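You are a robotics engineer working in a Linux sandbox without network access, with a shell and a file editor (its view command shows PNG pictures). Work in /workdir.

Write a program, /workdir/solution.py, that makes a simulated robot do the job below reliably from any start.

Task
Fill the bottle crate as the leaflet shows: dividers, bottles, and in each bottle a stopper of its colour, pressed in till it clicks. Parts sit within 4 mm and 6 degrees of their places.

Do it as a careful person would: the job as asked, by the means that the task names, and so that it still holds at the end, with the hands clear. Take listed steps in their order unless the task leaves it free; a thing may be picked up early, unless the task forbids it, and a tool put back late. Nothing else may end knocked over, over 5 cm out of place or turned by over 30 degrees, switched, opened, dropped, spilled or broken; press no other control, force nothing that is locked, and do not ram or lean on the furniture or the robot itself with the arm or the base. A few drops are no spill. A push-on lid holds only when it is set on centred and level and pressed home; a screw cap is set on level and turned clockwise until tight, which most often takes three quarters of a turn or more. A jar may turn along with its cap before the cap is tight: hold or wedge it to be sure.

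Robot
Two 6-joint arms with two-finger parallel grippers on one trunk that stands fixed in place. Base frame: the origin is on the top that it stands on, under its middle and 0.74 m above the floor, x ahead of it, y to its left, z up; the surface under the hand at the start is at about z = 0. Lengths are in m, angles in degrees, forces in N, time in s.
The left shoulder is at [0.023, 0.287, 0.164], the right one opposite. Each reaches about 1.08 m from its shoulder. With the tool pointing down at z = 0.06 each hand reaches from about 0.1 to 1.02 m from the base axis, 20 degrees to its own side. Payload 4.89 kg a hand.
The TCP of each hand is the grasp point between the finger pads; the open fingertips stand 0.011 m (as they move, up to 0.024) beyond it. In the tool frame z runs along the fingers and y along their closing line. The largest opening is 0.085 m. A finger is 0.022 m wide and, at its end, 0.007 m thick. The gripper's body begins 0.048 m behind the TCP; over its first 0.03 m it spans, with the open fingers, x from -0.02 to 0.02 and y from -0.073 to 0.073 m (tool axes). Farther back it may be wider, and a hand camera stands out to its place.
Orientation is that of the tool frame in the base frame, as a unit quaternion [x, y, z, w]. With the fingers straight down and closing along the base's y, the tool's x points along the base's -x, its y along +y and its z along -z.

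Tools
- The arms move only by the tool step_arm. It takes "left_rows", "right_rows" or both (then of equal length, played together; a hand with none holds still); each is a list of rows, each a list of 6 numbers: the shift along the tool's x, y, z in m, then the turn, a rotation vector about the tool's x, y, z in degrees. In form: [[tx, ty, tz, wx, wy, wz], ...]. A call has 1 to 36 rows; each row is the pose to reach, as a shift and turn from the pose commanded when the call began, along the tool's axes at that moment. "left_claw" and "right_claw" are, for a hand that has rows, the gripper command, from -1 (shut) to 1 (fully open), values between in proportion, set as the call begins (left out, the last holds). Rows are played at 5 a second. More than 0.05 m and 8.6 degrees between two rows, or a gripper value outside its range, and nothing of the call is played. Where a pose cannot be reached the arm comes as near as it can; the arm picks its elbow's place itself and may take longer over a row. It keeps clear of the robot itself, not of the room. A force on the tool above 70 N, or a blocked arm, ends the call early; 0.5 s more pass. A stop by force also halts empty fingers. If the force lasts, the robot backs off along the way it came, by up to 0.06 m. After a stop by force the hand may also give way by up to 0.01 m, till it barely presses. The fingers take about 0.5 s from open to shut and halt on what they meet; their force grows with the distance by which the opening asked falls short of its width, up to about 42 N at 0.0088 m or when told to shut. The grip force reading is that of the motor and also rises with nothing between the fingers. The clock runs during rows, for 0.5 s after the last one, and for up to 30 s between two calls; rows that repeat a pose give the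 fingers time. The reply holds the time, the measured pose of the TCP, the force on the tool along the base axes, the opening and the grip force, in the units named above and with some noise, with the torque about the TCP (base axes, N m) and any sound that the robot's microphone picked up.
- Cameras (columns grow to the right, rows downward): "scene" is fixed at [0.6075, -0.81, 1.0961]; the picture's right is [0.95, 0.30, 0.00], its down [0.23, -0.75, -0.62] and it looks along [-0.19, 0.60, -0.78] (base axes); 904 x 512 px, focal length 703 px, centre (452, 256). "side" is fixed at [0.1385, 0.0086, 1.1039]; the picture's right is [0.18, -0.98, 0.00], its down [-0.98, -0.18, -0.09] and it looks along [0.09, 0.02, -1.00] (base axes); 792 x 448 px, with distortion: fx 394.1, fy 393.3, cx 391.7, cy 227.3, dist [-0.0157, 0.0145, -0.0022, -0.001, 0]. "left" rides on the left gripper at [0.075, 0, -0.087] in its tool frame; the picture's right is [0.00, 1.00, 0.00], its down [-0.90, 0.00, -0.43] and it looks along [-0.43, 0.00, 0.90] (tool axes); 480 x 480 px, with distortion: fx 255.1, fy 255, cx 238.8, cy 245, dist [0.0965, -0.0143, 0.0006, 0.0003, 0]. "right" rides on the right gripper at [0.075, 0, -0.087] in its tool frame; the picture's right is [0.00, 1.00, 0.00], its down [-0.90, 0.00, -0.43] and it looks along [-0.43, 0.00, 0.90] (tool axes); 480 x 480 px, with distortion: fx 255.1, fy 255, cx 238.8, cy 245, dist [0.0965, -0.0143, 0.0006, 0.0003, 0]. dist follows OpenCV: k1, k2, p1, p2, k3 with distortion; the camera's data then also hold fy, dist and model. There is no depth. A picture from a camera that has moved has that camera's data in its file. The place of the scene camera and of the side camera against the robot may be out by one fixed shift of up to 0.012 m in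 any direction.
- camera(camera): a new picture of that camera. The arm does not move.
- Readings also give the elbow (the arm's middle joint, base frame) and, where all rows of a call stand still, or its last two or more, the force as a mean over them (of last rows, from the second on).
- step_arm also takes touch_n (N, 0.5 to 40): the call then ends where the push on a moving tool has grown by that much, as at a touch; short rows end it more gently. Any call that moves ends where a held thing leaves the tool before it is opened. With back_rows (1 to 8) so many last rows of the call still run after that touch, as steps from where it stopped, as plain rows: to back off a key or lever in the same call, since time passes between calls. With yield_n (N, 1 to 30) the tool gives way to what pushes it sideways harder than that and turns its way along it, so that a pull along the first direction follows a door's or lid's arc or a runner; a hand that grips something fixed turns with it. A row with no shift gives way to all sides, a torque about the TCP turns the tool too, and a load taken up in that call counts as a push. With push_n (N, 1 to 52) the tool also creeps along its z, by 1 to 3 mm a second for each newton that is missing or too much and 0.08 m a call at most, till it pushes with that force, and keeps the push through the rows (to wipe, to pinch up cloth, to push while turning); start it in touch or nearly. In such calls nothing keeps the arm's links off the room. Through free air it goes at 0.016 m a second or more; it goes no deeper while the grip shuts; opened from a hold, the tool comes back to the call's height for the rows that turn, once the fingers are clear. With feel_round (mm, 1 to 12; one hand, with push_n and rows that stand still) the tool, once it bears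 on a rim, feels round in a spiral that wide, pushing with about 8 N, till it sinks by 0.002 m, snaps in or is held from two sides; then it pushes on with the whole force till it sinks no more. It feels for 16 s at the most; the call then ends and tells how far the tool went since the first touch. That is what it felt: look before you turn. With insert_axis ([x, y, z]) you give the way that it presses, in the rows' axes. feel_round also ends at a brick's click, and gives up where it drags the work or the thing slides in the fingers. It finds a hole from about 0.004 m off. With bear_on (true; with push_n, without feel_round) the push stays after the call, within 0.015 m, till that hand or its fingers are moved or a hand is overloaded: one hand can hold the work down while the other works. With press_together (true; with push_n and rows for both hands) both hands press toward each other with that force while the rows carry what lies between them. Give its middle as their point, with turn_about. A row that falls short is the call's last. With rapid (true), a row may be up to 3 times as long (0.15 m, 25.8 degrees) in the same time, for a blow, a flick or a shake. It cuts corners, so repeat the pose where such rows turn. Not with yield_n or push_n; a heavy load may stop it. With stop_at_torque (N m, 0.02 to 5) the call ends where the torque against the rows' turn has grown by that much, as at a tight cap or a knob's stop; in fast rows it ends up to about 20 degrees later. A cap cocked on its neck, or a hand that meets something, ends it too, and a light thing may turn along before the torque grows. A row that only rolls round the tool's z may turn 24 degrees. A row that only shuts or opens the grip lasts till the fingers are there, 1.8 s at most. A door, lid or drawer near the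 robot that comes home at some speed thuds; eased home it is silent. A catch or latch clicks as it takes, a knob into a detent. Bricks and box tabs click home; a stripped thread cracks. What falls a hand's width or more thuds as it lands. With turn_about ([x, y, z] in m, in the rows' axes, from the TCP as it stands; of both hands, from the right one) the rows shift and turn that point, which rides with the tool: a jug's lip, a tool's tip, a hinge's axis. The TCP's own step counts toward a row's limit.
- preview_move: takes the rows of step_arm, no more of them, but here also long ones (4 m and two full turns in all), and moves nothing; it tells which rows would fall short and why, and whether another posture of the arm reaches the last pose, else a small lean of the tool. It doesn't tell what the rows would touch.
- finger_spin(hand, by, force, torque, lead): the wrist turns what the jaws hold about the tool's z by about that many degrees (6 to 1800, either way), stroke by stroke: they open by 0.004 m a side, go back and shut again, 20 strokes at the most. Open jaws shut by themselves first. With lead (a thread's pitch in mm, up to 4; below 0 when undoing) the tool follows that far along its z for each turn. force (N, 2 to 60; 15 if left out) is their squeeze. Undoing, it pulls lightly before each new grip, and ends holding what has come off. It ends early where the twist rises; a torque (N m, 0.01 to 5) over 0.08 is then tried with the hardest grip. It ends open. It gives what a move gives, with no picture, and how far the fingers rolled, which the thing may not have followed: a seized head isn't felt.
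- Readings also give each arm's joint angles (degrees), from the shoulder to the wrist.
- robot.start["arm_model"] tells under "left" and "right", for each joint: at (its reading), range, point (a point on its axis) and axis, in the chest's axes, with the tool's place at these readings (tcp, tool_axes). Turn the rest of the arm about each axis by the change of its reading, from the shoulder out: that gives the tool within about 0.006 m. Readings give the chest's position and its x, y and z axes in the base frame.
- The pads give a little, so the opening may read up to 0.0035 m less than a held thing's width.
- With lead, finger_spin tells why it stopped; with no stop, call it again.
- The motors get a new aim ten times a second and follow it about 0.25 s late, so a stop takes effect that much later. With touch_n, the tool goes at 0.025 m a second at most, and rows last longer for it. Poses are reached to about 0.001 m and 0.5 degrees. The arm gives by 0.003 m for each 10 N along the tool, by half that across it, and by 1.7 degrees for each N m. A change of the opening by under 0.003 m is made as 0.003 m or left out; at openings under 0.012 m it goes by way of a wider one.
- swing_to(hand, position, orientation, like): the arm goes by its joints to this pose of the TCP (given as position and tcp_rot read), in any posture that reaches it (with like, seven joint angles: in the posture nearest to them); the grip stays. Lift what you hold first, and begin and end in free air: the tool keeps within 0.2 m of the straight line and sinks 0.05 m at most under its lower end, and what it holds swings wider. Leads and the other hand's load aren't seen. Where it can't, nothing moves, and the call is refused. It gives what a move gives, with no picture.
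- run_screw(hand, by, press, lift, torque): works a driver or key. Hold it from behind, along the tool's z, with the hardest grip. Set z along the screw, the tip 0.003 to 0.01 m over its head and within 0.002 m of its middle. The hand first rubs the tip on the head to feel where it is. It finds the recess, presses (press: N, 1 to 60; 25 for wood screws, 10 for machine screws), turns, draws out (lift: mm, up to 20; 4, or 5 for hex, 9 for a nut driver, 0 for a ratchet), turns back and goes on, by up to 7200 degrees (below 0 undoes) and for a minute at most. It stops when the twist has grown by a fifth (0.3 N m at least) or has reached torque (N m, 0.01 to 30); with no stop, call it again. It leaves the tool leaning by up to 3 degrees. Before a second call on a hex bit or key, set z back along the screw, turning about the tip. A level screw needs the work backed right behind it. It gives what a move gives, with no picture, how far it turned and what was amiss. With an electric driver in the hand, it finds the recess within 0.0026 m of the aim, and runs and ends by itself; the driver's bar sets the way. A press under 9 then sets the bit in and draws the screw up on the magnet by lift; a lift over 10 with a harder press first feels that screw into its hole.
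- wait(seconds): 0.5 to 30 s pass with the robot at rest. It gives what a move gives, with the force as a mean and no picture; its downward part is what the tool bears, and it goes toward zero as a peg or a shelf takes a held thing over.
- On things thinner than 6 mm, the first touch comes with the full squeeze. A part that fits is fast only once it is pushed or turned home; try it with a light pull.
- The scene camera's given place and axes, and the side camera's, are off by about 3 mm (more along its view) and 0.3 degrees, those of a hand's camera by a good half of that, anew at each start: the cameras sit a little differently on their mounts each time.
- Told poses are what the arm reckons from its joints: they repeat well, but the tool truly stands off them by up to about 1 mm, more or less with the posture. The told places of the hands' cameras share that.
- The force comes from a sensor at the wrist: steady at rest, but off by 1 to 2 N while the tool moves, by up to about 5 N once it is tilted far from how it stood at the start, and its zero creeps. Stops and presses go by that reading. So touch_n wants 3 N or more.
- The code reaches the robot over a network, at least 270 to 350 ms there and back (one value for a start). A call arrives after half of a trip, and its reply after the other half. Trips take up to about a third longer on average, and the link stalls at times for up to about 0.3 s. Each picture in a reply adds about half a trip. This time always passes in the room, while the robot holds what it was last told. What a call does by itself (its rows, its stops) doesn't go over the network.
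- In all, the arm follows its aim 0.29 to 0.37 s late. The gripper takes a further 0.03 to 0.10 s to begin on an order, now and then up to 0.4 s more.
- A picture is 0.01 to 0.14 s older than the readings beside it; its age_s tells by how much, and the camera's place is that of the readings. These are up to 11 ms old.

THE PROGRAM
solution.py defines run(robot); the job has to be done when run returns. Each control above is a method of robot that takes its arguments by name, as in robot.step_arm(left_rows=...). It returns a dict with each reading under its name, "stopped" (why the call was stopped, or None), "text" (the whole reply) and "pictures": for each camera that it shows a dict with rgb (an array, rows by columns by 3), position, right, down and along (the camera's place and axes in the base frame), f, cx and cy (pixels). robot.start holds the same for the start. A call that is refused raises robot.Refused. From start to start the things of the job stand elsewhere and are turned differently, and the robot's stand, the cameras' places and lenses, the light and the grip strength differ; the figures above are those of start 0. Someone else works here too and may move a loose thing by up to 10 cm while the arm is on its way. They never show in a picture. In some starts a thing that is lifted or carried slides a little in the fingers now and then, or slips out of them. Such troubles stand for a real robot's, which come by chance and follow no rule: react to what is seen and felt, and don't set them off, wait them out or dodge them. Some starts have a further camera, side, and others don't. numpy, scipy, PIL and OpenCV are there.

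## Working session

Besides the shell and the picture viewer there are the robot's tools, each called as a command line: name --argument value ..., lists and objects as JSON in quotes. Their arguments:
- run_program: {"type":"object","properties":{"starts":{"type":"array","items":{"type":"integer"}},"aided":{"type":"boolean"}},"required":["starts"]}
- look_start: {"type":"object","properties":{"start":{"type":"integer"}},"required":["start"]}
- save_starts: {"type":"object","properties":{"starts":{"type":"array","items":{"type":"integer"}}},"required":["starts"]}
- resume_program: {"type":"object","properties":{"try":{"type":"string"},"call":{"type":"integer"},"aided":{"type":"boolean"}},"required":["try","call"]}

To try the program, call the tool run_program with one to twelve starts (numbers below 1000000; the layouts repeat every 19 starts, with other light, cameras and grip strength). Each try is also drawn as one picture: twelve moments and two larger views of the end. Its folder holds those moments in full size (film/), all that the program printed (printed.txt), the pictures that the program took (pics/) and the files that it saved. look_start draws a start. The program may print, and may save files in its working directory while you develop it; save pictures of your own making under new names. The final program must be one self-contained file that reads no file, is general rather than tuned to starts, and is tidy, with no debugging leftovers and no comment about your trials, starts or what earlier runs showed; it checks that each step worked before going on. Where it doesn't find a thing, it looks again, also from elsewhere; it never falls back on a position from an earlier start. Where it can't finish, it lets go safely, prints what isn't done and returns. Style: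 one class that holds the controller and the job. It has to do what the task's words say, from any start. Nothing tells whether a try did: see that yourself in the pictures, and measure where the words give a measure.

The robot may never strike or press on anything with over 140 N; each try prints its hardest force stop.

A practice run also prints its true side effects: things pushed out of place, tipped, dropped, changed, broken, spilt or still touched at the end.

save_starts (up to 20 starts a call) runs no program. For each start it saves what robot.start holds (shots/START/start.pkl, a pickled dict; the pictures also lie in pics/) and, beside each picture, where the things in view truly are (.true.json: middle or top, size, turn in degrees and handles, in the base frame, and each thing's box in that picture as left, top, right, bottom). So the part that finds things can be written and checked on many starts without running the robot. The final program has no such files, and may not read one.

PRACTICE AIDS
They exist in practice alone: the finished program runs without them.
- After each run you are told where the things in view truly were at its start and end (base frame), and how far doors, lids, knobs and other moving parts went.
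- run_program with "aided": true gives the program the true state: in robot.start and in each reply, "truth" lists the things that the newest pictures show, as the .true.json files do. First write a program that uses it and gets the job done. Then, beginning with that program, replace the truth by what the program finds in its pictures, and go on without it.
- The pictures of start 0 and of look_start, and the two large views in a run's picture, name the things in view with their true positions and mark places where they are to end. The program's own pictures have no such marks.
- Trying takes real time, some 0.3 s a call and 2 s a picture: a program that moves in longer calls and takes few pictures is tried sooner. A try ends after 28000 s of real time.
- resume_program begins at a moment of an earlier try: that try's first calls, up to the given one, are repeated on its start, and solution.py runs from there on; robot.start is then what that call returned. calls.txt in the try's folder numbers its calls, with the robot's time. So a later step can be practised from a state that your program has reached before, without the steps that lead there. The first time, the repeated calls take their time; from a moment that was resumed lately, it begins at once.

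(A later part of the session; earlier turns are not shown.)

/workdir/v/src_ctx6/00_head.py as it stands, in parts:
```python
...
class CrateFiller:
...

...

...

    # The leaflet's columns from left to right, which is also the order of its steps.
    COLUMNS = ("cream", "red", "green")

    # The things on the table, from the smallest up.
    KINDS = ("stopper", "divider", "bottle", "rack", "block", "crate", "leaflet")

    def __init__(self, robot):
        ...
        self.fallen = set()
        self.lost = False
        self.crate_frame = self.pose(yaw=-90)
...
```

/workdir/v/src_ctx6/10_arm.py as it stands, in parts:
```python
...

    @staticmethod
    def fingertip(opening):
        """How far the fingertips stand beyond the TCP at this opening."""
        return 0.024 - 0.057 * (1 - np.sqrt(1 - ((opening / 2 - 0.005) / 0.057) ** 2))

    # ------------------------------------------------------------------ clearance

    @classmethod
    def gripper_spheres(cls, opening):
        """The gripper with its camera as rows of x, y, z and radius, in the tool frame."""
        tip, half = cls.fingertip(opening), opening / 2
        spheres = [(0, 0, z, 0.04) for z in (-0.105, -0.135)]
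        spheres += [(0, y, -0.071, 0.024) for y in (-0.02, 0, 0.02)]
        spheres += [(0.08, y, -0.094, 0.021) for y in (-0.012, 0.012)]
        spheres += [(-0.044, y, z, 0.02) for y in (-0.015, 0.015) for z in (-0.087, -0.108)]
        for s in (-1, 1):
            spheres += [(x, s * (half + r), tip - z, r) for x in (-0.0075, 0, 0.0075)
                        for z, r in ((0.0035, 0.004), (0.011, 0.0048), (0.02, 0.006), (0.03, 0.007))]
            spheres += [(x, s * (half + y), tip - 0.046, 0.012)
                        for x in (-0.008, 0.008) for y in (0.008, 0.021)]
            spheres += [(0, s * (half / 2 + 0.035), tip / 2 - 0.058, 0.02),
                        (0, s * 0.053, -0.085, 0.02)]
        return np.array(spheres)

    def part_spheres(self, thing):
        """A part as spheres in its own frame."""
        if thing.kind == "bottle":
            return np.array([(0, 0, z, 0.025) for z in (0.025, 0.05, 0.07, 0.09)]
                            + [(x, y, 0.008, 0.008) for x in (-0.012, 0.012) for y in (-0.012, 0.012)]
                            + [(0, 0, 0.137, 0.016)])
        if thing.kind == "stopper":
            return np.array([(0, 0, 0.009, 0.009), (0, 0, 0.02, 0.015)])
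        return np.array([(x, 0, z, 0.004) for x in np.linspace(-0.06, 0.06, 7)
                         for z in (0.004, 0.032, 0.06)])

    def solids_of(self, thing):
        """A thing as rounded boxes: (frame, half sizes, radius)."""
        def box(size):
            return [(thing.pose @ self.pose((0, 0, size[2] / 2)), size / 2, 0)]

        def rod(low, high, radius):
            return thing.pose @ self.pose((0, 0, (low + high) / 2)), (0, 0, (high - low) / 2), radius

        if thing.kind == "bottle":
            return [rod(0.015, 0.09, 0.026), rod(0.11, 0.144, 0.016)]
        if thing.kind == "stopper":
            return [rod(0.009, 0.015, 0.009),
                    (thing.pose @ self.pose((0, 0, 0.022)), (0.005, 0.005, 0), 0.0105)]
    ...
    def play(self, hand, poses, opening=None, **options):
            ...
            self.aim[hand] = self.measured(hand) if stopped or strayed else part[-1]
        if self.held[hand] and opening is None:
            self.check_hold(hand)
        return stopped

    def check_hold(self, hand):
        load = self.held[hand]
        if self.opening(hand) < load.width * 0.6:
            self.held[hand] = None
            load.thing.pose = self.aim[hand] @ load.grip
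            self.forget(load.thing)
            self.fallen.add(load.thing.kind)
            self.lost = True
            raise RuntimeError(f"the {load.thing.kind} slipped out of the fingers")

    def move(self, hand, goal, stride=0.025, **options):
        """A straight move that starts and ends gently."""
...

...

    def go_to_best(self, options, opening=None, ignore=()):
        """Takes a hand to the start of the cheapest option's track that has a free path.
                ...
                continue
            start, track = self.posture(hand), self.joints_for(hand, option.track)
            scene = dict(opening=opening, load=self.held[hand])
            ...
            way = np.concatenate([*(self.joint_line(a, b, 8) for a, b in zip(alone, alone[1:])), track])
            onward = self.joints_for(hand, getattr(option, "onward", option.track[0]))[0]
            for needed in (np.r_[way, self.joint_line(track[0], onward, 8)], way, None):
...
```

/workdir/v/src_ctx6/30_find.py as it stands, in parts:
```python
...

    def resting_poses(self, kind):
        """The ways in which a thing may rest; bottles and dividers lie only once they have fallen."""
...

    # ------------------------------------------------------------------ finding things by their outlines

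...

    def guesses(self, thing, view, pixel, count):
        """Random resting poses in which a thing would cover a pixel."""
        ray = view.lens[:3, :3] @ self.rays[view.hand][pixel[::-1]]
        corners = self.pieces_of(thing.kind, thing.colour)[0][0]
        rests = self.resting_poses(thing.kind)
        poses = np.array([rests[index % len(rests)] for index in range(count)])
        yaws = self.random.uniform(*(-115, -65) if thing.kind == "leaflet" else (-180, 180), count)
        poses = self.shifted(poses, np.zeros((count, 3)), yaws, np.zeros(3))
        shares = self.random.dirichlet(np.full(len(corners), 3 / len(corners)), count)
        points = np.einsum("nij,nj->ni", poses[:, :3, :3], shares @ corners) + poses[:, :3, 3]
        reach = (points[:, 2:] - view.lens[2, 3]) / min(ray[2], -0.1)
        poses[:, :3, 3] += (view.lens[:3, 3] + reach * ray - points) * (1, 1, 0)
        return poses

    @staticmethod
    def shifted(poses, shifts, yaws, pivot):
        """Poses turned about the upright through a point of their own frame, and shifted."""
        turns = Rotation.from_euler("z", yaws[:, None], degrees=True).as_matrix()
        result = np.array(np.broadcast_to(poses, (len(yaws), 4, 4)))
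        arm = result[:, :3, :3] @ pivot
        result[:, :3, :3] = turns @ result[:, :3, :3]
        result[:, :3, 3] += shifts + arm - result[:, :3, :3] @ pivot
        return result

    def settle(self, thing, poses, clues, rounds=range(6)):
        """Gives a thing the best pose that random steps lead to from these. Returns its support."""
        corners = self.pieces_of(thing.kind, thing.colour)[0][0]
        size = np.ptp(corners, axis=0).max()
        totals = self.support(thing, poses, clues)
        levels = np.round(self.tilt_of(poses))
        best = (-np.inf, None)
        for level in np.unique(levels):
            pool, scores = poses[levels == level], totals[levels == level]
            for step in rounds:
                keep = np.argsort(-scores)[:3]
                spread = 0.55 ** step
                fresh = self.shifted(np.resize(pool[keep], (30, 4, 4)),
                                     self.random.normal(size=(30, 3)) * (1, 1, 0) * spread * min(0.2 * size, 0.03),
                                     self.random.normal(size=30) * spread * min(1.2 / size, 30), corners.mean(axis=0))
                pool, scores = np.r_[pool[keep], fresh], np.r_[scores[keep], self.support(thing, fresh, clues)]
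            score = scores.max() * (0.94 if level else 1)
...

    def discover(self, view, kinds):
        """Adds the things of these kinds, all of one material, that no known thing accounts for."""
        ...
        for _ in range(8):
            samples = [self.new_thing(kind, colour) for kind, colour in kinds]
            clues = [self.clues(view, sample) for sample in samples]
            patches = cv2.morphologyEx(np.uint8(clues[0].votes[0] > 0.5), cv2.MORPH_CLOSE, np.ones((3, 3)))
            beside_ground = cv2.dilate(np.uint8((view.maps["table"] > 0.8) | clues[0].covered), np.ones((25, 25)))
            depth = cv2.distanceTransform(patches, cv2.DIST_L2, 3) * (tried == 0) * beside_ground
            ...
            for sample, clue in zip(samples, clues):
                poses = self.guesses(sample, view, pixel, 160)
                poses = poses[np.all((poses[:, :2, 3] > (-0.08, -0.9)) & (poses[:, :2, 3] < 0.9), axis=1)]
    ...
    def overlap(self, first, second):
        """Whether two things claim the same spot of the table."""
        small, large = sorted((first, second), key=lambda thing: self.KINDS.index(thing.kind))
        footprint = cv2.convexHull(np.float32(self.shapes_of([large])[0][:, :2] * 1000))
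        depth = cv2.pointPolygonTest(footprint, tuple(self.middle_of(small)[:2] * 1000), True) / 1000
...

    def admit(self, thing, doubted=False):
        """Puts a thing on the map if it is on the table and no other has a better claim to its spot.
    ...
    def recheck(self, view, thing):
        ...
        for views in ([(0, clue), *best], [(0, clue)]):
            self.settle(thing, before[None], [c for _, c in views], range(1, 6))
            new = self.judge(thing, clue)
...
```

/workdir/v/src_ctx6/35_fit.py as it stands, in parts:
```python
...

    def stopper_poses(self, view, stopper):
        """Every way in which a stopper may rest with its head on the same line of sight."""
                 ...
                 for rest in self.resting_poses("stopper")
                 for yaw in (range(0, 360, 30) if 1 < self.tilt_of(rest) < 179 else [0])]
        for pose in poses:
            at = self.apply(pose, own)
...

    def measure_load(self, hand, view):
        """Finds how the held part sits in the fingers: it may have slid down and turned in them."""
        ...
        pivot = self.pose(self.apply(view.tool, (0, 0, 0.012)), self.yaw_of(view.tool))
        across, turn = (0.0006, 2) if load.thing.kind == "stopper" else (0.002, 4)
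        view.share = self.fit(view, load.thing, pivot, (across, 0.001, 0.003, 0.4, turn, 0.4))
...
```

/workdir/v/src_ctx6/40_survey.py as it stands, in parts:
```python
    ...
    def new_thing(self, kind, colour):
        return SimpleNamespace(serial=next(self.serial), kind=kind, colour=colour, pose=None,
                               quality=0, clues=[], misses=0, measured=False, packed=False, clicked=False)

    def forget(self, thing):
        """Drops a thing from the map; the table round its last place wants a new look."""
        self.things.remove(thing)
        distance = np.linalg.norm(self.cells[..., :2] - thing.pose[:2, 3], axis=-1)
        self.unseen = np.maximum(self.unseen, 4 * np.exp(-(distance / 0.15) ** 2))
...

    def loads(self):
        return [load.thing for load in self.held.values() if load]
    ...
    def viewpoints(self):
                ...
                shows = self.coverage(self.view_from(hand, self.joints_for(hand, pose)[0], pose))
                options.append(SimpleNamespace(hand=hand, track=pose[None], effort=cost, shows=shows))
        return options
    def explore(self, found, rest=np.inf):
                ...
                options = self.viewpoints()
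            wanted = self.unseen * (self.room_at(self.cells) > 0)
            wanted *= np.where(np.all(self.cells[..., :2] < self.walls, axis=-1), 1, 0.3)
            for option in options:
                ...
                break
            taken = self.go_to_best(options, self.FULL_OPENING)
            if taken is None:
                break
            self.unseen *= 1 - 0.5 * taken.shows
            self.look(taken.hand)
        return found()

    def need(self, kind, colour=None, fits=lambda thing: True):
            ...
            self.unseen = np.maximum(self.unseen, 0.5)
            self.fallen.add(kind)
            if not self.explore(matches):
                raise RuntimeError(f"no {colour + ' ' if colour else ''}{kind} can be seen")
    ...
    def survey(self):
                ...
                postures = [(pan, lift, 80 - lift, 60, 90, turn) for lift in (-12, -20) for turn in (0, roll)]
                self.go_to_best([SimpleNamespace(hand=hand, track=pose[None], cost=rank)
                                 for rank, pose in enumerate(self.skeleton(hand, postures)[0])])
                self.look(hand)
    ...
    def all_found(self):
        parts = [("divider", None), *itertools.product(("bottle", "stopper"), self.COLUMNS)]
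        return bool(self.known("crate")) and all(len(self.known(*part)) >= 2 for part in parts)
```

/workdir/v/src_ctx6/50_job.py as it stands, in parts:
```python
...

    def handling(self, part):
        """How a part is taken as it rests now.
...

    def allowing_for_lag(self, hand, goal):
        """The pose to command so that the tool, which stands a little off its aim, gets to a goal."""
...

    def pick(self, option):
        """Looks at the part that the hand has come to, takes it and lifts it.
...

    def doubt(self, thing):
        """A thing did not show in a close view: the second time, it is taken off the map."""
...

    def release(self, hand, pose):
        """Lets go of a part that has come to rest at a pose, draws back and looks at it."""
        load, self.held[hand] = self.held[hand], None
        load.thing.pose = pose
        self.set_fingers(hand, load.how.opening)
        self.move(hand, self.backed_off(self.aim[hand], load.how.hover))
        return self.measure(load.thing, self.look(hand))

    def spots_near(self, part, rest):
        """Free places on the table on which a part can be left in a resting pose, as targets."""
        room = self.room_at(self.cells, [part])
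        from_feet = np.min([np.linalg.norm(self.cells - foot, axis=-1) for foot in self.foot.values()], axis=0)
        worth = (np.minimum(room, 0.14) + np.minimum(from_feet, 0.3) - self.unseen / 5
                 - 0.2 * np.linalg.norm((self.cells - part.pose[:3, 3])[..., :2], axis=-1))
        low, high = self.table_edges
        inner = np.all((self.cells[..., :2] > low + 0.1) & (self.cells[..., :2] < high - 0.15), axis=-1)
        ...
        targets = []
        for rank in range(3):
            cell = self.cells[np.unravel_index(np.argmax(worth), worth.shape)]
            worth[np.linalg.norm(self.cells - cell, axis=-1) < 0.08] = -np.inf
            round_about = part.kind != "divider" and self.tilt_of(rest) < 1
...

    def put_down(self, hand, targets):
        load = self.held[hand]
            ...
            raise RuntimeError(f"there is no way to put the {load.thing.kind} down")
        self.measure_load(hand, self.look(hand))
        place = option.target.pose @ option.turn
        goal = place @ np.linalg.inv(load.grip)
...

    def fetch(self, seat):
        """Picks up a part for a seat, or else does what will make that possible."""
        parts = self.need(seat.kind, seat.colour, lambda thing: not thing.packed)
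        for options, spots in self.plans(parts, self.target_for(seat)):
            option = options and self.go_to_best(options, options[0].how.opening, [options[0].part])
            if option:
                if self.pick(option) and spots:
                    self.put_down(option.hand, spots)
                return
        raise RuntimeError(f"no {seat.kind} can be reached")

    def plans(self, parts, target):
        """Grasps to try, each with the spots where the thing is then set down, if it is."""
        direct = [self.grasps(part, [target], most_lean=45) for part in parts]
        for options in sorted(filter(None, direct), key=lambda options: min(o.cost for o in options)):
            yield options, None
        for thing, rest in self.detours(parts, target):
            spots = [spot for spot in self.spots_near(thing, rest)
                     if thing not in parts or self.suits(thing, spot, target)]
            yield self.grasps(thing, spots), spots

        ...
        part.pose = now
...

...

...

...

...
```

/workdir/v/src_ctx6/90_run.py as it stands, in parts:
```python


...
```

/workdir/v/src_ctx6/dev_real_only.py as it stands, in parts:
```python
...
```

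```bash
cd /workdir && cat > e1.py <<'E'
from sub import *
# ---- finding
between('30_find.py','    def resting_poses(self, kind):','    # ------------------------------------------------------------------ finding things','''    def resting_poses(self, kind, ground=0.0):
        """The ways in which a thing rests by itself on a level top, the usual one first."""
        if kind == "stopper":
            rests = (0, 0), (0.015, 90), (0.03, 180), (0.0065, self.STOPPER_LYING_TILT)
            return [self.pose((0, 0, ground + height), 0, tilt) for height, tilt in rests]
        if kind == "divider":
            return [self.pose((0, 0, self.RACK_FLOOR)),
                    self.pose((0, 0, ground + 0.003), 0, 90) @ self.pose(yaw=90)]
        lying = self.pose((0, 0, ground + 0.025), 0, 90)
        return [self.pose((0, 0, ground)), lying][:1 + (kind == "bottle")]

    def ground_under(self, points):
        """The height of the level top that lies under each point: the table's or a wooden thing's."""
        heights = np.zeros(np.shape(points)[:-1])
        for thing in self.known("block") + self.known("rack") + self.known("crate"):
            size = getattr(self, thing.kind.upper())
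            own = self.apply(np.linalg.inv(thing.pose), points)
            heights = np.where(np.all(np.abs(own[..., :2]) < size[:2] / 2, axis=-1), size[2], heights)
        return heights

''')
between('30_find.py','    def guesses(self','    def discover(self','''    def guesses(self, thing, view, pixel, count):
        """Random poses of rest in which a thing would cover a pixel."""
        corners = self.pieces_of(thing.kind, thing.colour)[0][0]
        rests = self.resting_poses(thing.kind)
        poses = np.resize(rests if thing.kind == "stopper" or thing.askew else rests[:1], (count, 4, 4))
        steps = np.zeros((count, 6))
        steps[:, 5] = self.random.uniform(*(-115, -65) if thing.kind == "leaflet" else (-180, 180), count)
        poses = self.shifted(poses, steps, np.zeros(3))
        if thing.askew:
            poses[::3, :3, :3] = Rotation.random(len(poses[::3]), random_state=self.random).as_matrix()
            poses[::3, 2, 3] = -np.min(poses[::3, 2, :3] @ corners.T, axis=1)
        shares = self.random.dirichlet(np.full(len(corners), 3 / len(corners)), count)
        points = np.einsum("nij,nj->ni", poses[:, :3, :3], shares @ corners) + poses[:, :3, 3]
        eye, ray = view.lens[:3, 3], view.lens[:3, :3] @ self.rays[view.hand][pixel[::-1]]
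        seen = eye + (points[:, 2:] - eye[2]) / min(ray[2], -0.1) * ray
        if self.has_fallen(thing):
            rise = self.ground_under(seen) * self.random.integers(2, size=count)
            seen += rise[:, None] / min(ray[2], -0.1) * ray
        poses[:, :3, 3] += seen - points
        return poses

    @staticmethod
    def shifted(poses, steps, pivot):
        """Poses shifted, and turned about a point of their own frame, by steps in the base's axes."""
        result = np.array(np.broadcast_to(poses, (len(steps), 4, 4)))
        arm = result[:, :3, :3] @ pivot
        result[:, :3, :3] = Rotation.from_rotvec(steps[:, 3:], degrees=True).as_matrix() @ result[:, :3, :3]
        result[:, :3, 3] += steps[:, :3] + arm - result[:, :3, :3] @ pivot
        return result

    def settle(self, thing, poses, clues, first_round=0):
        """Gives a thing the best pose that random steps lead to from these. Returns its support."""
        corners = self.pieces_of(thing.kind, thing.colour)[0][0]
        size = np.ptp(corners, axis=0).max()
        spread = np.repeat([min(0.2 * size, 0.03), min(1.2 / size, 30)], 3)
        spread[2:5] *= thing.askew
        kept, rounds = (6, np.arange(first_round, 6, 0.2)) if thing.askew else (3, range(first_round, 6))
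        totals = self.support(thing, poses, clues)
        levels = np.round(self.tilt_of(poses)) * (not thing.askew)
        best = (-np.inf, None)
        for level in np.unique(levels):
            pool, scores = poses[levels == level], totals[levels == level]
            for step in rounds:
                keep = np.argsort(-scores)[:kept]
                fresh = self.variants(thing, np.resize(pool[keep], (10 * kept, 4, 4)),
                                      spread * 0.55 ** step, clues[0].view.lens[:3, 3])
                pool = np.r_[pool[keep], fresh]
                scores = np.r_[scores[keep], self.support(thing, fresh, clues)]
            score = scores.max() * (0.94 if level else 1)
            if score > best[0]:
                best = score, pool[np.argmax(scores)]
        thing.pose = best[1]
        return best[0]

    def variants(self, thing, poses, spread, eye):
        """Poses a random step away. A thing that lies askew also moves along the line of sight and
        is tried the other way round, but stays above the table."""
        corners = np.concatenate([piece for piece, _ in self.pieces_of(thing.kind, thing.colour)])
        centre = (corners.min(axis=0) + corners.max(axis=0)) / 2
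        steps = self.random.normal(size=(len(poses), 6)) * spread
        if not thing.askew:
            return self.shifted(poses, steps, centre)
        steps *= self.random.uniform(size=steps.shape) < 0.6
        sight = self.unit(poses[:, :3, :3] @ centre + poses[:, :3, 3] - eye)
        steps[:, :3] = steps[:, :3] * (0.6, 0.6, 0) + sight * steps[:, 2:3] * 2
        steps[::15] = np.c_[np.zeros_like(sight), 180 * poses[:, :3, 1]][::15]
        poses = self.shifted(poses, steps, centre)
        lowest = np.min(poses[:, 2, :3] @ corners.T, axis=1) + poses[:, 2, 3]
        poses[:, :3, 3] -= sight * np.minimum(lowest, 0)[:, None] / np.minimum(sight[:, 2:], -0.3)
        return poses

''')
sub('30_find.py','''            samples = [self.new_thing(kind, colour) for kind, colour in kinds]
''','''            samples = [self.new_thing(kind, colour) for kind, colour in kinds]
            for sample in samples:
                sample.askew = sample.kind != "stopper" and self.has_fallen(sample)
''')
sub('30_find.py','poses = self.guesses(sample, view, pixel, 160)','poses = self.guesses(sample, view, pixel, 900 if sample.askew else 160)')
sub('30_find.py','self.settle(thing, before[None], [c for _, c in views], range(1, 6))','self.settle(thing, before[None], [c for _, c in views], 1 - thing.askew)')
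between('30_find.py','        footprint = cv2.convexHull','    def admit(','''        middle = self.middle_of(small)
        if first.askew or second.askew:
            return small.kind == large.kind and np.linalg.norm(middle - self.middle_of(large)) < 0.035
        if (small.kind, large.kind) == ("divider", "rack") or middle[2] > self.shapes_of([large])[0][:, 2].max():
            return False
        footprint = cv2.convexHull(np.float32(self.shapes_of([large])[0][:, :2] * 1000))
        depth = cv2.pointPolygonTest(footprint, tuple(middle[:2] * 1000), True) / 1000
        return depth > (-0.012 if small.kind == large.kind else 0)

''')
sub('30_find.py','''"""Whether two things claim the same spot of the table."""''','''"""Whether two things claim the same spot."""''')
# ---- measuring
between('35_fit.py','    def stopper_poses(self','    def measure_load(','''    def rests_near(self, view, thing):
        """The ways in which a part may rest on a level top with its middle on the same line of sight."""
        eye, middle = view.lens[:3, 3], self.middle_of(thing)
        own = self.apply(np.linalg.inv(thing.pose), middle)
        rests = self.resting_poses(thing.kind, self.ground_under(middle) * (middle[2] > 0.027))
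        if thing.kind == "stopper":
            poses = [self.pose(yaw=self.yaw_of(thing.pose) + yaw) @ rest for rest in rests
                     for yaw in (range(0, 360, 30) if 1 < self.tilt_of(rest) < 179 else [0])]
        else:
            turns = self.turns_of(thing.kind, 3)
            poses = np.concatenate([self.pose(yaw=yaw) @ rest @ turns for rest in rests for yaw in range(0, 360, 2)])
            poses = [poses[np.argmax(np.sum(poses[:, :3, :3] * thing.pose[:3, :3], axis=(1, 2)))]]
        for pose in poses:
            at = self.apply(pose, own)
            pose[:2, 3] += (eye + (middle - eye) * (at[2] - eye[2]) / (middle[2] - eye[2]) - at)[:2]
        return poses

    def measure(self, thing, view):
        """Finds a thing's exact pose in a close view. Returns whether it shows there."""
        if thing not in self.things:
            return False
        before, loose_stopper = thing.pose, thing.kind == "stopper" and not thing.packed
        rise = 0.0015 * (thing.kind == "crate" or thing.packed and thing.kind != "bottle")
        level = np.array([0.004, 0.004, rise, 0, 0, 12 if loose_stopper else 3])
        starts = [(pose, level) for pose in (self.rests_near(view, thing) if loose_stopper or thing.askew
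                                             else [before])]
        if thing.askew:
            starts.append((before, np.repeat([0.003, 2.5], 3)))
        shares, poses = [], []
        for start, spread in starts:
            thing.pose = start
            shares.append(self.fit(view, thing, self.pose(self.middle_of(thing)), spread))
            poses.append(self.raised(thing.pose, start[2, 3] - thing.pose[2, 3]) if spread is level else thing.pose)
        best = 0
        if len(starts) > 1:
            clues = [self.clues(view, thing)] + [clue for _, clue in thing.clues]
            support = self.support(thing, np.array(poses), clues)
            freedom = np.array([spread is not level for _, spread in starts])
            best = np.argmax(shares + 0.6 * support / max(support.max(), 1) - 0.08 * freedom)
        view.share = shares[best]
        thing.measured = shares[best] > 0.48
        thing.pose = poses[best] if thing.measured else before
        self.follow_crate()
        return thing.measured

''')
sub('35_fit.py','''across, turn = (0.0006, 2) if load.thing.kind == "stopper" else (0.002, 4)''','''across, turn = (0.0008, 2) if load.thing.kind == "stopper" else (0.002, 4)''')
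# ---- survey
sub('40_survey.py','''quality=0, clues=[], misses=0, measured=False, packed=False, clicked=False)''','''quality=0, clues=[], misses=0, measured=False, askew=False,
                               packed=False, clicked=False)''')
between('40_survey.py','        distance = np.linalg.norm(self.cells[..., :2] - thing.pose','    def loads(','''        self.unseen = np.maximum(self.unseen, self.surroundings(thing))

    def surroundings(self, thing):
        distance = np.linalg.norm(self.cells[..., :2] - self.middle_of(thing)[:2], axis=-1)
        return 4 * np.exp(-(distance / 0.15) ** 2)

    @staticmethod
    def vague(thing):
        """One view does not tell the pose of a thing that lies askew."""
        return thing.askew and not thing.measured and len(thing.clues) < 3

    def known(self, kind, colour=None):
        return [thing for thing in self.things
                if thing.kind == kind and colour in (None, thing.colour) and not self.vague(thing)]

    def has_fallen(self, thing):
        """Whether a part of this sort is missing and may have come to rest anyhow."""
        sort = thing.kind, thing.colour
        return sort in self.fallen and len(self.known(*sort)) < 2

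''')
sub('40_survey.py','''            wanted = self.unseen * (self.room_at(self.cells) > 0)
''','''            vague = list(filter(self.vague, self.things))
            wanted = (self.unseen + sum(map(self.surroundings, vague))) * (self.room_at(self.cells, vague) > 0)
''')
sub('40_survey.py','''            self.unseen *= 1 - 0.5 * taken.shows
            self.look(taken.hand)
''','''            options = [option for option in options if option is not taken]
            self.unseen *= 1 - 0.5 * taken.shows
            self.look(taken.hand)
            for thing in vague:
                thing.misses += 1
                if thing.misses > 4 and thing in self.things and self.vague(thing):
                    self.things.remove(thing)
''')
sub('40_survey.py','self.fallen.add(kind)\n','self.fallen |= {(kind, colour)} & set(self.PARTS)\n')
sub('40_survey.py','''        parts = [("divider", None), *itertools.product(("bottle", "stopper"), self.COLUMNS)]
        return bool(self.known("crate")) and all(len(self.known(*part)) >= 2 for part in parts)''','''        return bool(self.known("crate")) and all(len(self.known(*part)) >= 2 for part in self.PARTS)''')
sub('40_survey.py','''options.append(SimpleNamespace(hand=hand, track=pose[None], effort=cost, shows=shows))''','''options.append(self.option(hand, pose[None], 0, self.FULL_OPENING, effort=cost, shows=shows))''')
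sub('40_survey.py','self.go_to_best(options, self.FULL_OPENING)','self.go_to_best(options)')
sub('40_survey.py','SimpleNamespace(hand=hand, track=pose[None], cost=rank)','self.option(hand, pose[None], rank)')
sub('00_head.py','''    # The things on the table''','''    # The sorts of parts, as kind and colour. There are two of each.
    PARTS = (("divider", None), *itertools.product(("bottle", "stopper"), COLUMNS))

    # The things on the table''')
sub('00_head.py','self.lost = False','self.lost = None')
# ---- arm
sub('10_arm.py','''            self.fallen.add(load.thing.kind)
            self.lost = True
''','''            self.fallen.add((load.thing.kind, load.thing.colour))
            self.lost = hand, load
''')
between('10_arm.py','    def go_to_best(','            start, track = self.posture','''    @staticmethod
    def option(hand, track, cost, opening=None, ignore=(), onward=None, **more):
        """Something that a hand could go and do.

        track: the tool poses that it takes. opening: that of the fingers, if it is to change.
        ignore: the things that it may touch there. onward: the pose to which it goes afterwards.
        """
        return SimpleNamespace(hand=hand, track=track, cost=cost, opening=opening, ignore=ignore,
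                               onward=track[0] if onward is None else onward, **more)

    def go_to_best(self, options):
        """Takes a hand to the start of the cheapest option's track that has a free path.

        The other arm makes room if it has to. Returns that option, or None.
        """
        effort = dict.fromkeys(self.HANDS, 0)
        for option in sorted(options, key=lambda o: o.cost):
            hand, opening, ignore = option.hand, option.opening, option.ignore
            if np.isinf(option.cost) or effort[hand] >= 48:
                continue
''')
sub('10_arm.py','getattr(option, "onward", option.track[0])','option.onward')
# ---- job
between('50_job.py','    def handling(self','    def allowing_for_lag','''    @classmethod
    @functools.cache
    def holds_of(cls, kind):
        """The ways to hold a part, each with the tool's pose in the part's frame.

        hover: the distance from which the hand looks first. direct: whether it suits the part's seat.
        """
        def holds(width, site, past, hover, leans, direct):
            return [SimpleNamespace(
                width=width, opening=width + 0.016, hover=hover, direct=direct and abs(lean) <= 45,
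                tool=cls.backed_off(site @ cls.tool_pose((0, 0, 0), 0, lean), cls.fingertip(width) - past),
                cost=1.2 * (kind == "divider" and lean != 15)) for lean in leans]

        if kind == "divider":
            faces = cls.pose((-0.025, 0, 0.048))
            edges = cls.pose((-0.045, 0, 0.032), 0, -90) @ cls.pose(yaw=90)
            return (holds(0.006, faces, 0.006, 0.07, (15, 0, 30, -15, -30), True)
                    + holds(0.064, edges, 0.004, 0.07, (-75, -45, 0, 45, 75), False))
        if kind == "bottle":
            neck, body = cls.pose((0, 0, 0.145)), cls.pose((0, 0, 0.06))
            return (holds(0.03, neck, 0.02, 0.065, range(-45, 46, 15), True)
                    + holds(0.05, body, 0.012, 0.07, (-75, -60, 60, 75), False))
        return holds(0.03, cls.pose((0, 0, 0.022)), 0.006, 0.055, range(-165, 181, 15), True)

    @classmethod
    @functools.cache
    def turns_of(cls, kind, step=15):
        """The turns about its own axis that leave a part as it is."""
        return np.array([cls.pose(yaw=yaw) for yaw in range(0, 360, 180 if kind == "divider" else step)])

    def workable(self, poses):
        """Which tool poses do not point up and are among those that close along the most level line."""
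        slant = np.abs(poses[:, 2, 1])
        return (self.tilt_of(poses) > 100) & (slant < slant.min() + 0.12)

    def placings(self, hand, load, targets):
        """The ways to bring a load down on one of the targets, as options."""
        options, turns = [], self.turns_of(load.thing.kind)
        for target in targets:
            poses = target.pose @ turns @ np.linalg.inv(load.grip)
            usable = self.workable(poses)
            if not usable.any():
                continue
            heights = np.linspace(target.hover, 0, 4)
            tracks = np.array([[self.raised(pose, height) for height in heights] for pose in poses[usable]])
            if load.thing.kind == "divider":
                for track in tracks:
                    track[0, :3, 3] += self.apply(self.pose(yaw=self.yaw_of(track[0])), (0.012, -0.015, 0))
            costs = self.rate(hand, tracks, opening=load.hold.opening, load=load, ignore=target.around)
            options += [self.option(hand, track, cost + target.cost, ignore=target.around, target=target, turn=turn)
                        for track, cost, turn in zip(tracks, costs, turns[usable])]
        return options

    def grasps(self, part, targets, direct=False):
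        """The ways to take a part that also let it be brought to one of the targets, as options."""
        options, ignore = [], [part, *self.things_under(part)]
        for hand, hold in itertools.product(self.HANDS, self.holds_of(part.kind)):
            poses = part.pose @ self.turns_of(part.kind) @ hold.tool
            poses = poses[self.workable(poses)]
            if direct and not hold.direct or not len(poses):
                continue
            tracks = np.array([self.grasp_track(part, hold, pose) for pose in poses])
            costs = self.rate(hand, tracks, opening=hold.opening, ignore=ignore) + hold.cost
            rise = tracks[:, -1, 2, 3] - poses[:, 2, 3]
            costs += np.where(rise < 0.007, 150 * rise, np.inf)
            if np.isinf(costs).all():
                continue
            load = SimpleNamespace(thing=part, hold=hold, grip=np.linalg.inv(hold.tool))
            for placing in sorted(self.placings(hand, load, targets), key=lambda o: o.cost)[:1]:
                options += [self.option(hand, track, cost, hold.opening, ignore, placing.track[0],
                                        part=part, hold=hold)
                            for track, cost in zip(tracks, costs + placing.cost) if np.isfinite(cost)]
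        return options

    def bottom_of(self, part):
        return np.concatenate(self.shapes_of([part]))[:, 2].min()

    def things_under(self, part):
        """The wooden things whose tops are no higher than the part's lowest point."""
        return [thing for thing in self.things if thing.kind in ("rack", "block", "crate")
                and getattr(self, thing.kind.upper())[2] < self.bottom_of(part) + 0.005]

    def grasp_track(self, part, hold, grasp):
        """Hover, half way, lifted and grasp. The grasp is raised until the fingers clear the ground."""
        spheres = self.gripper_spheres(hold.width)
        lowest = np.min(self.apply(grasp, spheres[:, :3])[:, 2] - spheres[:, 3])
        grasp = self.raised(grasp, max(self.bottom_of(part) + 0.0015 - lowest, 0))
        return np.array([self.backed_off(grasp, hold.hover), self.backed_off(grasp, hold.hover / 2),
                         self.raised(grasp, 0.025), grasp])

''')
between('50_job.py','    def pick(self, option)','    def doubt(','''    def pick(self, option, spots):
        """Looks at the part that the hand has come to, takes it and lifts it. Does nothing if the
        part rests otherwise than the grasp was planned for.

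        spots: where it is to be set down, if it is not to go to its seat.
        """
        hand, part, hold = option.hand, option.part, option.hold
        if not self.measure(part, self.look(hand)):
            self.doubt(part)
        poses = part.pose @ self.turns_of(part.kind, 1) @ hold.tool
        track = self.grasp_track(part, hold, poses[np.argmin(np.abs(poses - option.track[-1]).sum(axis=(1, 2)))])
        gaps = self.clearance(hand, self.joints_for(hand, track), hold.opening, ignore=option.ignore, other=None)
        shift = self.offset(option.track[-1], track[-1])
        if np.linalg.norm(shift[:3]) > 0.012 or np.linalg.norm(shift[3:]) > 15 or gaps.min() < 0.002:
            return
        self.move(hand, self.backed_off(track[-1], hold.hover * 0.7))
        if self.feel(hand, self.allowing_for_lag(hand, track[-1]), 0.005, 5) > 0.003:
            raise RuntimeError(f"the fingers met something on their way to the {part.kind}")
        self.set_fingers(hand, 0)
        if abs(self.opening(hand) - hold.width) > 0.0035:
            raise RuntimeError(f"the fingers did not close on the {part.kind}")
        self.held[hand] = SimpleNamespace(thing=part, hold=hold, grip=np.linalg.solve(track[-1], part.pose),
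                                          spots=spots, tries=0 if spots else 3, place=None)
        lift = max(self.ground_under(self.middle_of(part)) - self.bottom_of(part), 0) + 0.02
        part.clues, part.packed, part.askew, part.misses = [], False, False, 0
        self.move(hand, self.raised(self.aim[hand], lift), stride=0.015)

''')
sub('10_arm.py','load.width * 0.6','load.hold.width * 0.6')
between('50_job.py','    def release(self','    def spots_near','''    def release(self, hand, pose):
        """Lets go of a part that has come to rest at a pose, draws back and looks that it stays."""
        load, self.held[hand] = self.held[hand], None
        load.thing.pose = pose
        self.set_fingers(hand, load.hold.opening)
        self.move(hand, self.backed_off(self.aim[hand], load.hold.hover))
        if not self.measure(load.thing, self.look(hand)) and not load.thing.packed:
            self.lose(hand, load, "did not stay as it was set down")

    def stands_of(self, kind):
        """The poses in which a part is set down, the most useful one first."""
        on_end = self.pose((0, 0, self.DIVIDER[0] / 2), 0, 90) @ self.pose((0, 0, -self.DIVIDER[2] / 2))
        return [on_end, self.pose()] if kind == "divider" else self.resting_poses(kind)[:3]

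''')
between('10_arm.py','    def check_hold(','    def move(','''    def lose(self, hand, load, how):
        """Notes that a part has fallen, and ends the present step."""
        self.held[hand], self.lost = None, (hand, load)
        self.fallen.add((load.thing.kind, load.thing.colour))
        self.forget(load.thing)
        raise RuntimeError(f"the {load.thing.kind} {how}")

''')
sub('10_arm.py','''        if self.held[hand] and opening is None:
            self.check_hold(hand)
''','''        load = self.held[hand]
        if load and self.opening(hand) < 0.6 * load.hold.width:
            load.thing.pose = self.aim[hand] @ load.grip
            self.lose(hand, load, "slipped out of the fingers")
''')
sub('40_survey.py','''        self.things.remove(thing)
        self.unseen''','''        self.things = [other for other in self.things if other is not thing]
        self.unseen''')
sub('50_job.py','''        for rank in range(3):''','''        for rank in range(5):''')
sub('50_job.py','''axis=-1) < 0.08] = -np.inf''','''axis=-1) < 0.11] = -np.inf''')
sub('50_job.py','''self.tilt_of(rest) < 1\n''','''abs(rest[2, 2]) > 0.99\n''')
between('50_job.py','    def put_down(self','        self.measure_load(hand, self.look(hand))\n        place','''    def put_down(self, hand):
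        """Sets the held part down where it is meant to go, or else in any way that it can."""
        load = self.held[hand]
        others = (self.spots_near(load.thing, rest) for rest in self.stands_of(load.thing.kind))
        option = next(filter(None, (self.go_to_best(self.placings(hand, load, spots))
                                    for spots in itertools.chain([load.spots], others))), None)
        if option is None:
            raise RuntimeError(f"there is no way to put the {load.thing.kind} down")
''')
between('50_job.py','    def fetch(self','    def way_in(','''    def fetch(self, seat):
        """Picks up a part for a seat, or else something that has to be set down anew first."""
        parts = self.need(seat.kind, seat.colour, lambda thing: not thing.packed)
        for options, spots in self.plans(parts, self.target_for(seat)):
            option = self.go_to_best(options)
            if option:
                return self.pick(option, spots)
        for part in parts:
            self.forget(part)
        raise RuntimeError(f"no {seat.kind} can be reached")

    def plans(self, parts, target):
        """Grasps to try, each with the spots where the thing is then set down, if it is."""
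        direct = [self.grasps(part, [target], direct=True) for part in parts]
        for options in sorted(filter(None, direct), key=lambda options: min(o.cost for o in options)):
            yield options, []
        for thing, rest, handy in self.detours(parts):
            spots = self.spots_near(thing, rest)
            if self.grasps(thing, spots):
                spots = [spot for spot in spots if not handy or self.suits(thing, spot, target)]
                yield self.grasps(thing, spots), spots

    def suits(self, part, spot, target):
        """Whether a part could be taken straight to its target from a spot."""
        now, part.pose = part.pose, spot.pose
        options = self.grasps(part, [target], direct=True)
        part.pose = now
        return bool(options)

    def detours(self, parts):
        """Things to set down elsewhere, each with its new pose and whether that has to be handy for
        the seat: a part that has to be turned upright, or a bottle that stands in the way."""
        rests = self.stands_of(parts[0].kind)
        upset = [part for part in parts if self.tilt_of(part.pose) > 30]
        yield from ((part, rest, True) for rest in rests for part in upset)
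        centres = np.array([*self.foot.values(), *(part.pose[:3, 3] for part in parts)])
        distances = {t.serial: np.linalg.norm(centres - t.pose[:3, 3], axis=1).min() for t in self.things}
        for bottle in sorted(self.known("bottle"), key=lambda t: distances[t.serial]):
            if not bottle.packed and bottle not in parts and distances[bottle.serial] < 0.15:
                yield bottle, self.pose(), False
        yield from ((part, rest, True) for rest in rests for part in parts if part not in upset)
        yield from ((part, rest, False) for rest in rests for part in upset)

''')
sub('50_job.py','for height in (0.006, -0.007)]','for height in (0.006, -0.008)]')
sub('50_job.py','''        for x, y in load.how.dither:
''','''        snug = load.thing.kind == "divider"
        for x, y in self.ACROSS_GROOVE if snug else self.ROUND_MOUTH:
''')
sub('50_job.py','load.how.firmly','20 if snug else 5')
sub('00_head.py','''    # The leaflet's columns''','''    # Where a part is tried, in mm along the tool's x and y, until it finds its seat.
    ACROSS_GROOVE = ((0, 0), (0, 1.3), (0, -1.3))
    ROUND_MOUTH = ((0, 0), (2, 0), (-2, 0), (0, 2), (0, -2), (4, 0), (-4, 0))

    # The leaflet's columns''')
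between('50_job.py','        option = self.go_to_best(self.placings(hand, load, [target])','    def press_home','''        load.tries -= 1
        load.place = None
        option = self.go_to_best(self.placings(hand, load, [target]))
        if option is None:
            raise RuntimeError(f"no free way to the {seat.kind}'s seat")
        view = self.look(hand)
        if not self.measure(target.base, view):
            self.doubt(target.base)
        self.measure_load(hand, view)
        place = self.target_for(seat).pose @ option.turn
        goal = place @ np.linalg.inv(load.grip)
        if np.linalg.norm(self.offset(option.track[-1], goal)[:3]) > 0.012:
            load.tries += 1
            return
        load.place, clicks = place, self.clicks
        short = self.lower_into(hand, goal, seat.entry)
        if short > 0.006:
            raise RuntimeError(f"the {seat.kind} stopped {short * 1000:.0f} mm above its seat")
        load.thing.packed, load.thing.clicked = True, self.clicks > clicks
        self.release(hand, place)

''')
sub('50_job.py','''        options = [SimpleNamespace(hand=hand, track=track, cost=cost) for hand in self.HANDS''','''        options = [self.option(hand, track, cost, 0, [stopper]) for hand in self.HANDS''')
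sub('50_job.py','self.go_to_best(options, 0, [stopper])','self.go_to_best(options)')
between('50_job.py','        if self.lost:','    def advance(','''        if self.lost:
            (hand, load), self.lost = self.lost, None
            self.robot.wait(seconds=2)
            if load.place is not None:
                load.thing.pose, load.thing.packed = load.place, True
                self.things.append(load.thing)
                if not self.measure(load.thing, self.look(hand)):
                    self.forget(load.thing)
            self.explore(self.all_found)

''')
between('50_job.py','        if hand and self.held[hand].misses','        elif part is None','''        if hand and self.held[hand].tries:
            self.insert(hand, seat)
        elif hand:
            self.put_down(hand)
''')
between('50_job.py','        self.failed_poses, troubled','    def withdraw','''        self.failed_poses, troubled, troubles = [], False, 0
        for _ in range(40):
            try:
                if troubled:
                    self.recover()
                troubled = False
                if self.advance(seat):
                    return True
            except (RuntimeError, self.robot.Refused) as trouble:
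                troubled, troubles = True, troubles + 1
                print(f"Trying again: {trouble}.")
                if troubles > 12:
                    break
        return False

''')
sub('50_job.py','self.put_down(hand, self.spots_near(self.held[hand].thing, self.pose()))','self.put_down(hand)')
sub('50_job.py','''[SimpleNamespace(hand=hand, track=pose[None], cost=rank)
                                 for rank, pose in enumerate(poses)]''','''[self.option(hand, pose[None], rank) for rank, pose in enumerate(poses)]''')
sub('dev_common.py',"def pick(s,o): print","def pick(s,o,spots): print")
sub('dev_common.py',"return super().pick(o)","return super().pick(o,spots)")
E
python3 e1.py && grep -n "\.how\b\|how\.\|misses\|stopper_poses\|self.fallen" src/[0-8]*.py | cut -c1-160; ./fk 0 3 | cut -c1-200
```

```text
src/00_head.py:84:        self.fallen = set()
src/10_arm.py:317:        self.fallen.add((load.thing.kind, load.thing.colour))
src/40_survey.py:6:                               quality=0, clues=[], misses=0, measured=False, askew=False,
src/40_survey.py:28:        """Whether a part of this sort is missing and may have come to rest anyhow."""
src/40_survey.py:30:        return sort in self.fallen and len(self.known(*sort)) < 2
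src/40_survey.py:86:        """Poses high over the table, each with the cells that it would show."""
src/40_survey.py:119:                thing.misses += 1
src/40_survey.py:120:                if thing.misses > 4 and thing in self.things and self.vague(thing):
src/40_survey.py:131:            self.fallen |= {(kind, colour)} & set(self.PARTS)
src/50_job.py:122:        part.clues, part.packed, part.askew, part.misses = [], False, False, 0
src/50_job.py:127:        thing.misses += 1
src/50_job.py:128:        if thing in self.things and thing.misses > 1:
0 t 625.2 cpu 19 survey pics 7 mingap -0.008 put_down 0 []
3 t 645.6 cpu 27 survey pics 8 mingap -0.005 put_down 1 []
```

```bash
cd /workdir && cat > e2.py <<'E'
from sub import *
sub('50_job.py','if thing in self.things and thing.misses > 1:','if thing.misses > 1 and not thing.packed:')
sub('35_fit.py','''        thing.pose = poses[best] if thing.measured else before
''','''        thing.pose, thing.misses = (poses[best], 0) if thing.measured else (before, thing.misses)
''')
sub('50_job.py','part.clues, part.packed, part.askew, part.misses = [], False, False, 0','part.clues, part.packed, part.askew = [], False, False')
sub('dev_real_only.py',"def run(robot): return drive(robot,Real)","CLS=Real\ndef run(robot): return drive(robot,CLS)")
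sub('dev_real_only.py','''        for x in s.things:
            if x not in before: print('      new',nm(x),s.err(x),'GHOST' if s.robot.truth and s.true_of(x)[0] is None else '')''','''        for x in s.things:
            if x not in before: print('      new',nm(x),'askew'*x.askew,s.err(x),'GHOST' if s.robot.truth and s.true_of(x)[0] is None else '')
            elif x.askew: print('      askew',nm(x),len(x.clues),s.err(x))''')
sub('dev_common.py',"things=[(t.kind,t.colour,t.pose.copy(),t.serial) for t in c.things],","things=[(t.kind,t.colour,t.pose.copy(),t.serial) for t in c.things],flags={t.serial:(t.askew,t.measured,t.packed) for t in c.things},fallen=set(c.fallen),")
E
python3 e2.py
cat > src/dev_drop_tail.py <<'E'
class Drop(Real):
    ODDS=dict(divider=1,bottle=.5,stopper=.5); due=None; armed=False
    def complete(s,seat):
        if not hasattr(s,'rng'): s.rng=np.random.default_rng(int(s.robot.start['pictures']['left']['rgb'].sum()))
        s.armed=s.rng.uniform()<s.ODDS[seat.kind]; ok=super().complete(seat); print('RESULT',s.tag,ok)
        if not ok: s.withdraw()
        return ok or not any(s.held.values())
    def play(s,hand,poses,opening=None,**k):
        if s.held[hand] and s.armed and not k:
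            if s.due is None: s.due=int(s.rng.integers(2,14))
            if s.due<len(poses):
                n,s.due,s.armed=s.due,None,False; L=s.held[hand]
                if n: super().play(hand,poses[:n])
                print('DROP',L.thing.kind,r3((s.aim[hand]@L.grip)[:3,3]))
                super().play(hand,poses[n:n+1],L.hold.width+.008); return super().play(hand,[s.aim[hand]]*3,0)
            s.due-=len(poses)
        return super().play(hand,poses,opening,**k)
CLS=Drop
E
cat > mk <<'E'
#!/bin/bash
# usage: ./mk [devtail [extra]]
cd /workdir
cat src/[0-8]*.py > core.py
if [ -n "$2" ]; then cat core.py src/dev_common.py src/dev_$1_only.py src/dev_$2_tail.py > solution.py
elif [ -n "$1" ]; then cat core.py src/dev_common.py src/dev_$1_only.py > solution.py; else cat core.py src/90_run.py > solution.py; fi
python3 -m py_compile solution.py
E
export OMP_NUM_THREADS=1; cat > t_askew.py <<'E'
import data,sys,numpy as np,mont,time
d=data.job('runs/014_start1'); c=data.filler(d)
for sh in d['shots'][:9]: data.restore(c,sh)
data.restore(c,d['shots'][10]); c.fallen={('divider',None)}; ims=[]
for n in (10,11,14):
    v=data.mkview(c,d['shots'][n]); t=time.time()
    if n==14: c.things=[x for x in c.things if x.serial!=52]
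    c.study(v); A=[x for x in c.things if x.askew]
    if n==14: print(c.measure(A[0],v),v.share)
    print(n,'%.1fs'%(time.time()-t),[(c.apply(x.pose,[0,0,.032]).round(4),x.pose[2,:3].round(2),len(x.clues)) for x in A]); ims.append(data.overlay(c,v,A))
mont.montage(ims,3,.7)
E
./mk real drop; python3 t_askew.py
```

```text
10 1.0s [(array([ 0.5237, -0.1048,  0.0721]), array([-0.88, -0.29, -0.38]), 1)]
11 1.0s [(array([ 0.5094, -0.1207,  0.0677]), array([ 0.61, -0.16,  0.78]), 2)]
False 0.36222097614271725
14 1.2s [(array([ 0.5094, -0.1207,  0.0677]), array([ 0.61, -0.16,  0.78]), 2)]
```

View /workdir/v/m.png

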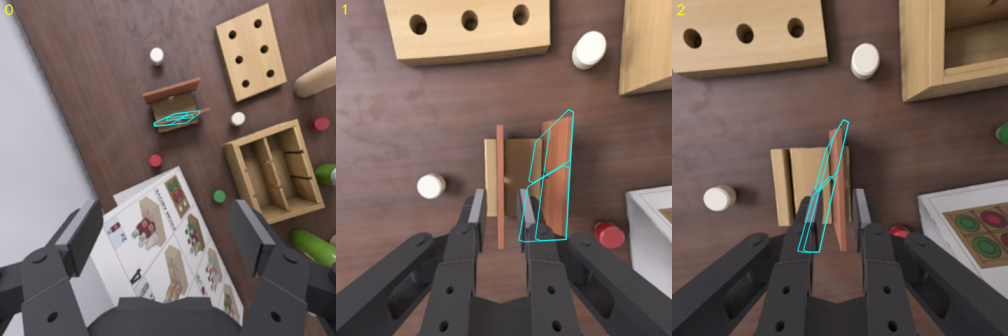

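```bash
cd /workdir && export OMP_NUM_THREADS=1; python3 -c "
import data,sys,numpy as np,mont,cv2
d=data.job('runs/014_start1'); c=data.filler(d)
for sh in d['shots'][:9]: data.restore(c,sh)
A=[];B=[]
for n in (10,11,14):
    v=data.restore(c,d['shots'][n]); p=c.project(v,np.array([.52,-.13,.03])); w=160 if n==10 else 240
    A.append(data.zoom(np.ascontiguousarray(v.rgb[...,::-1]),p,w,320/w)[0]); B.append(data.zoom(data.classimg(v),p,w,320/w)[0])
mont.montage(A+B,3,1)
"
```

```text
(no output)
```

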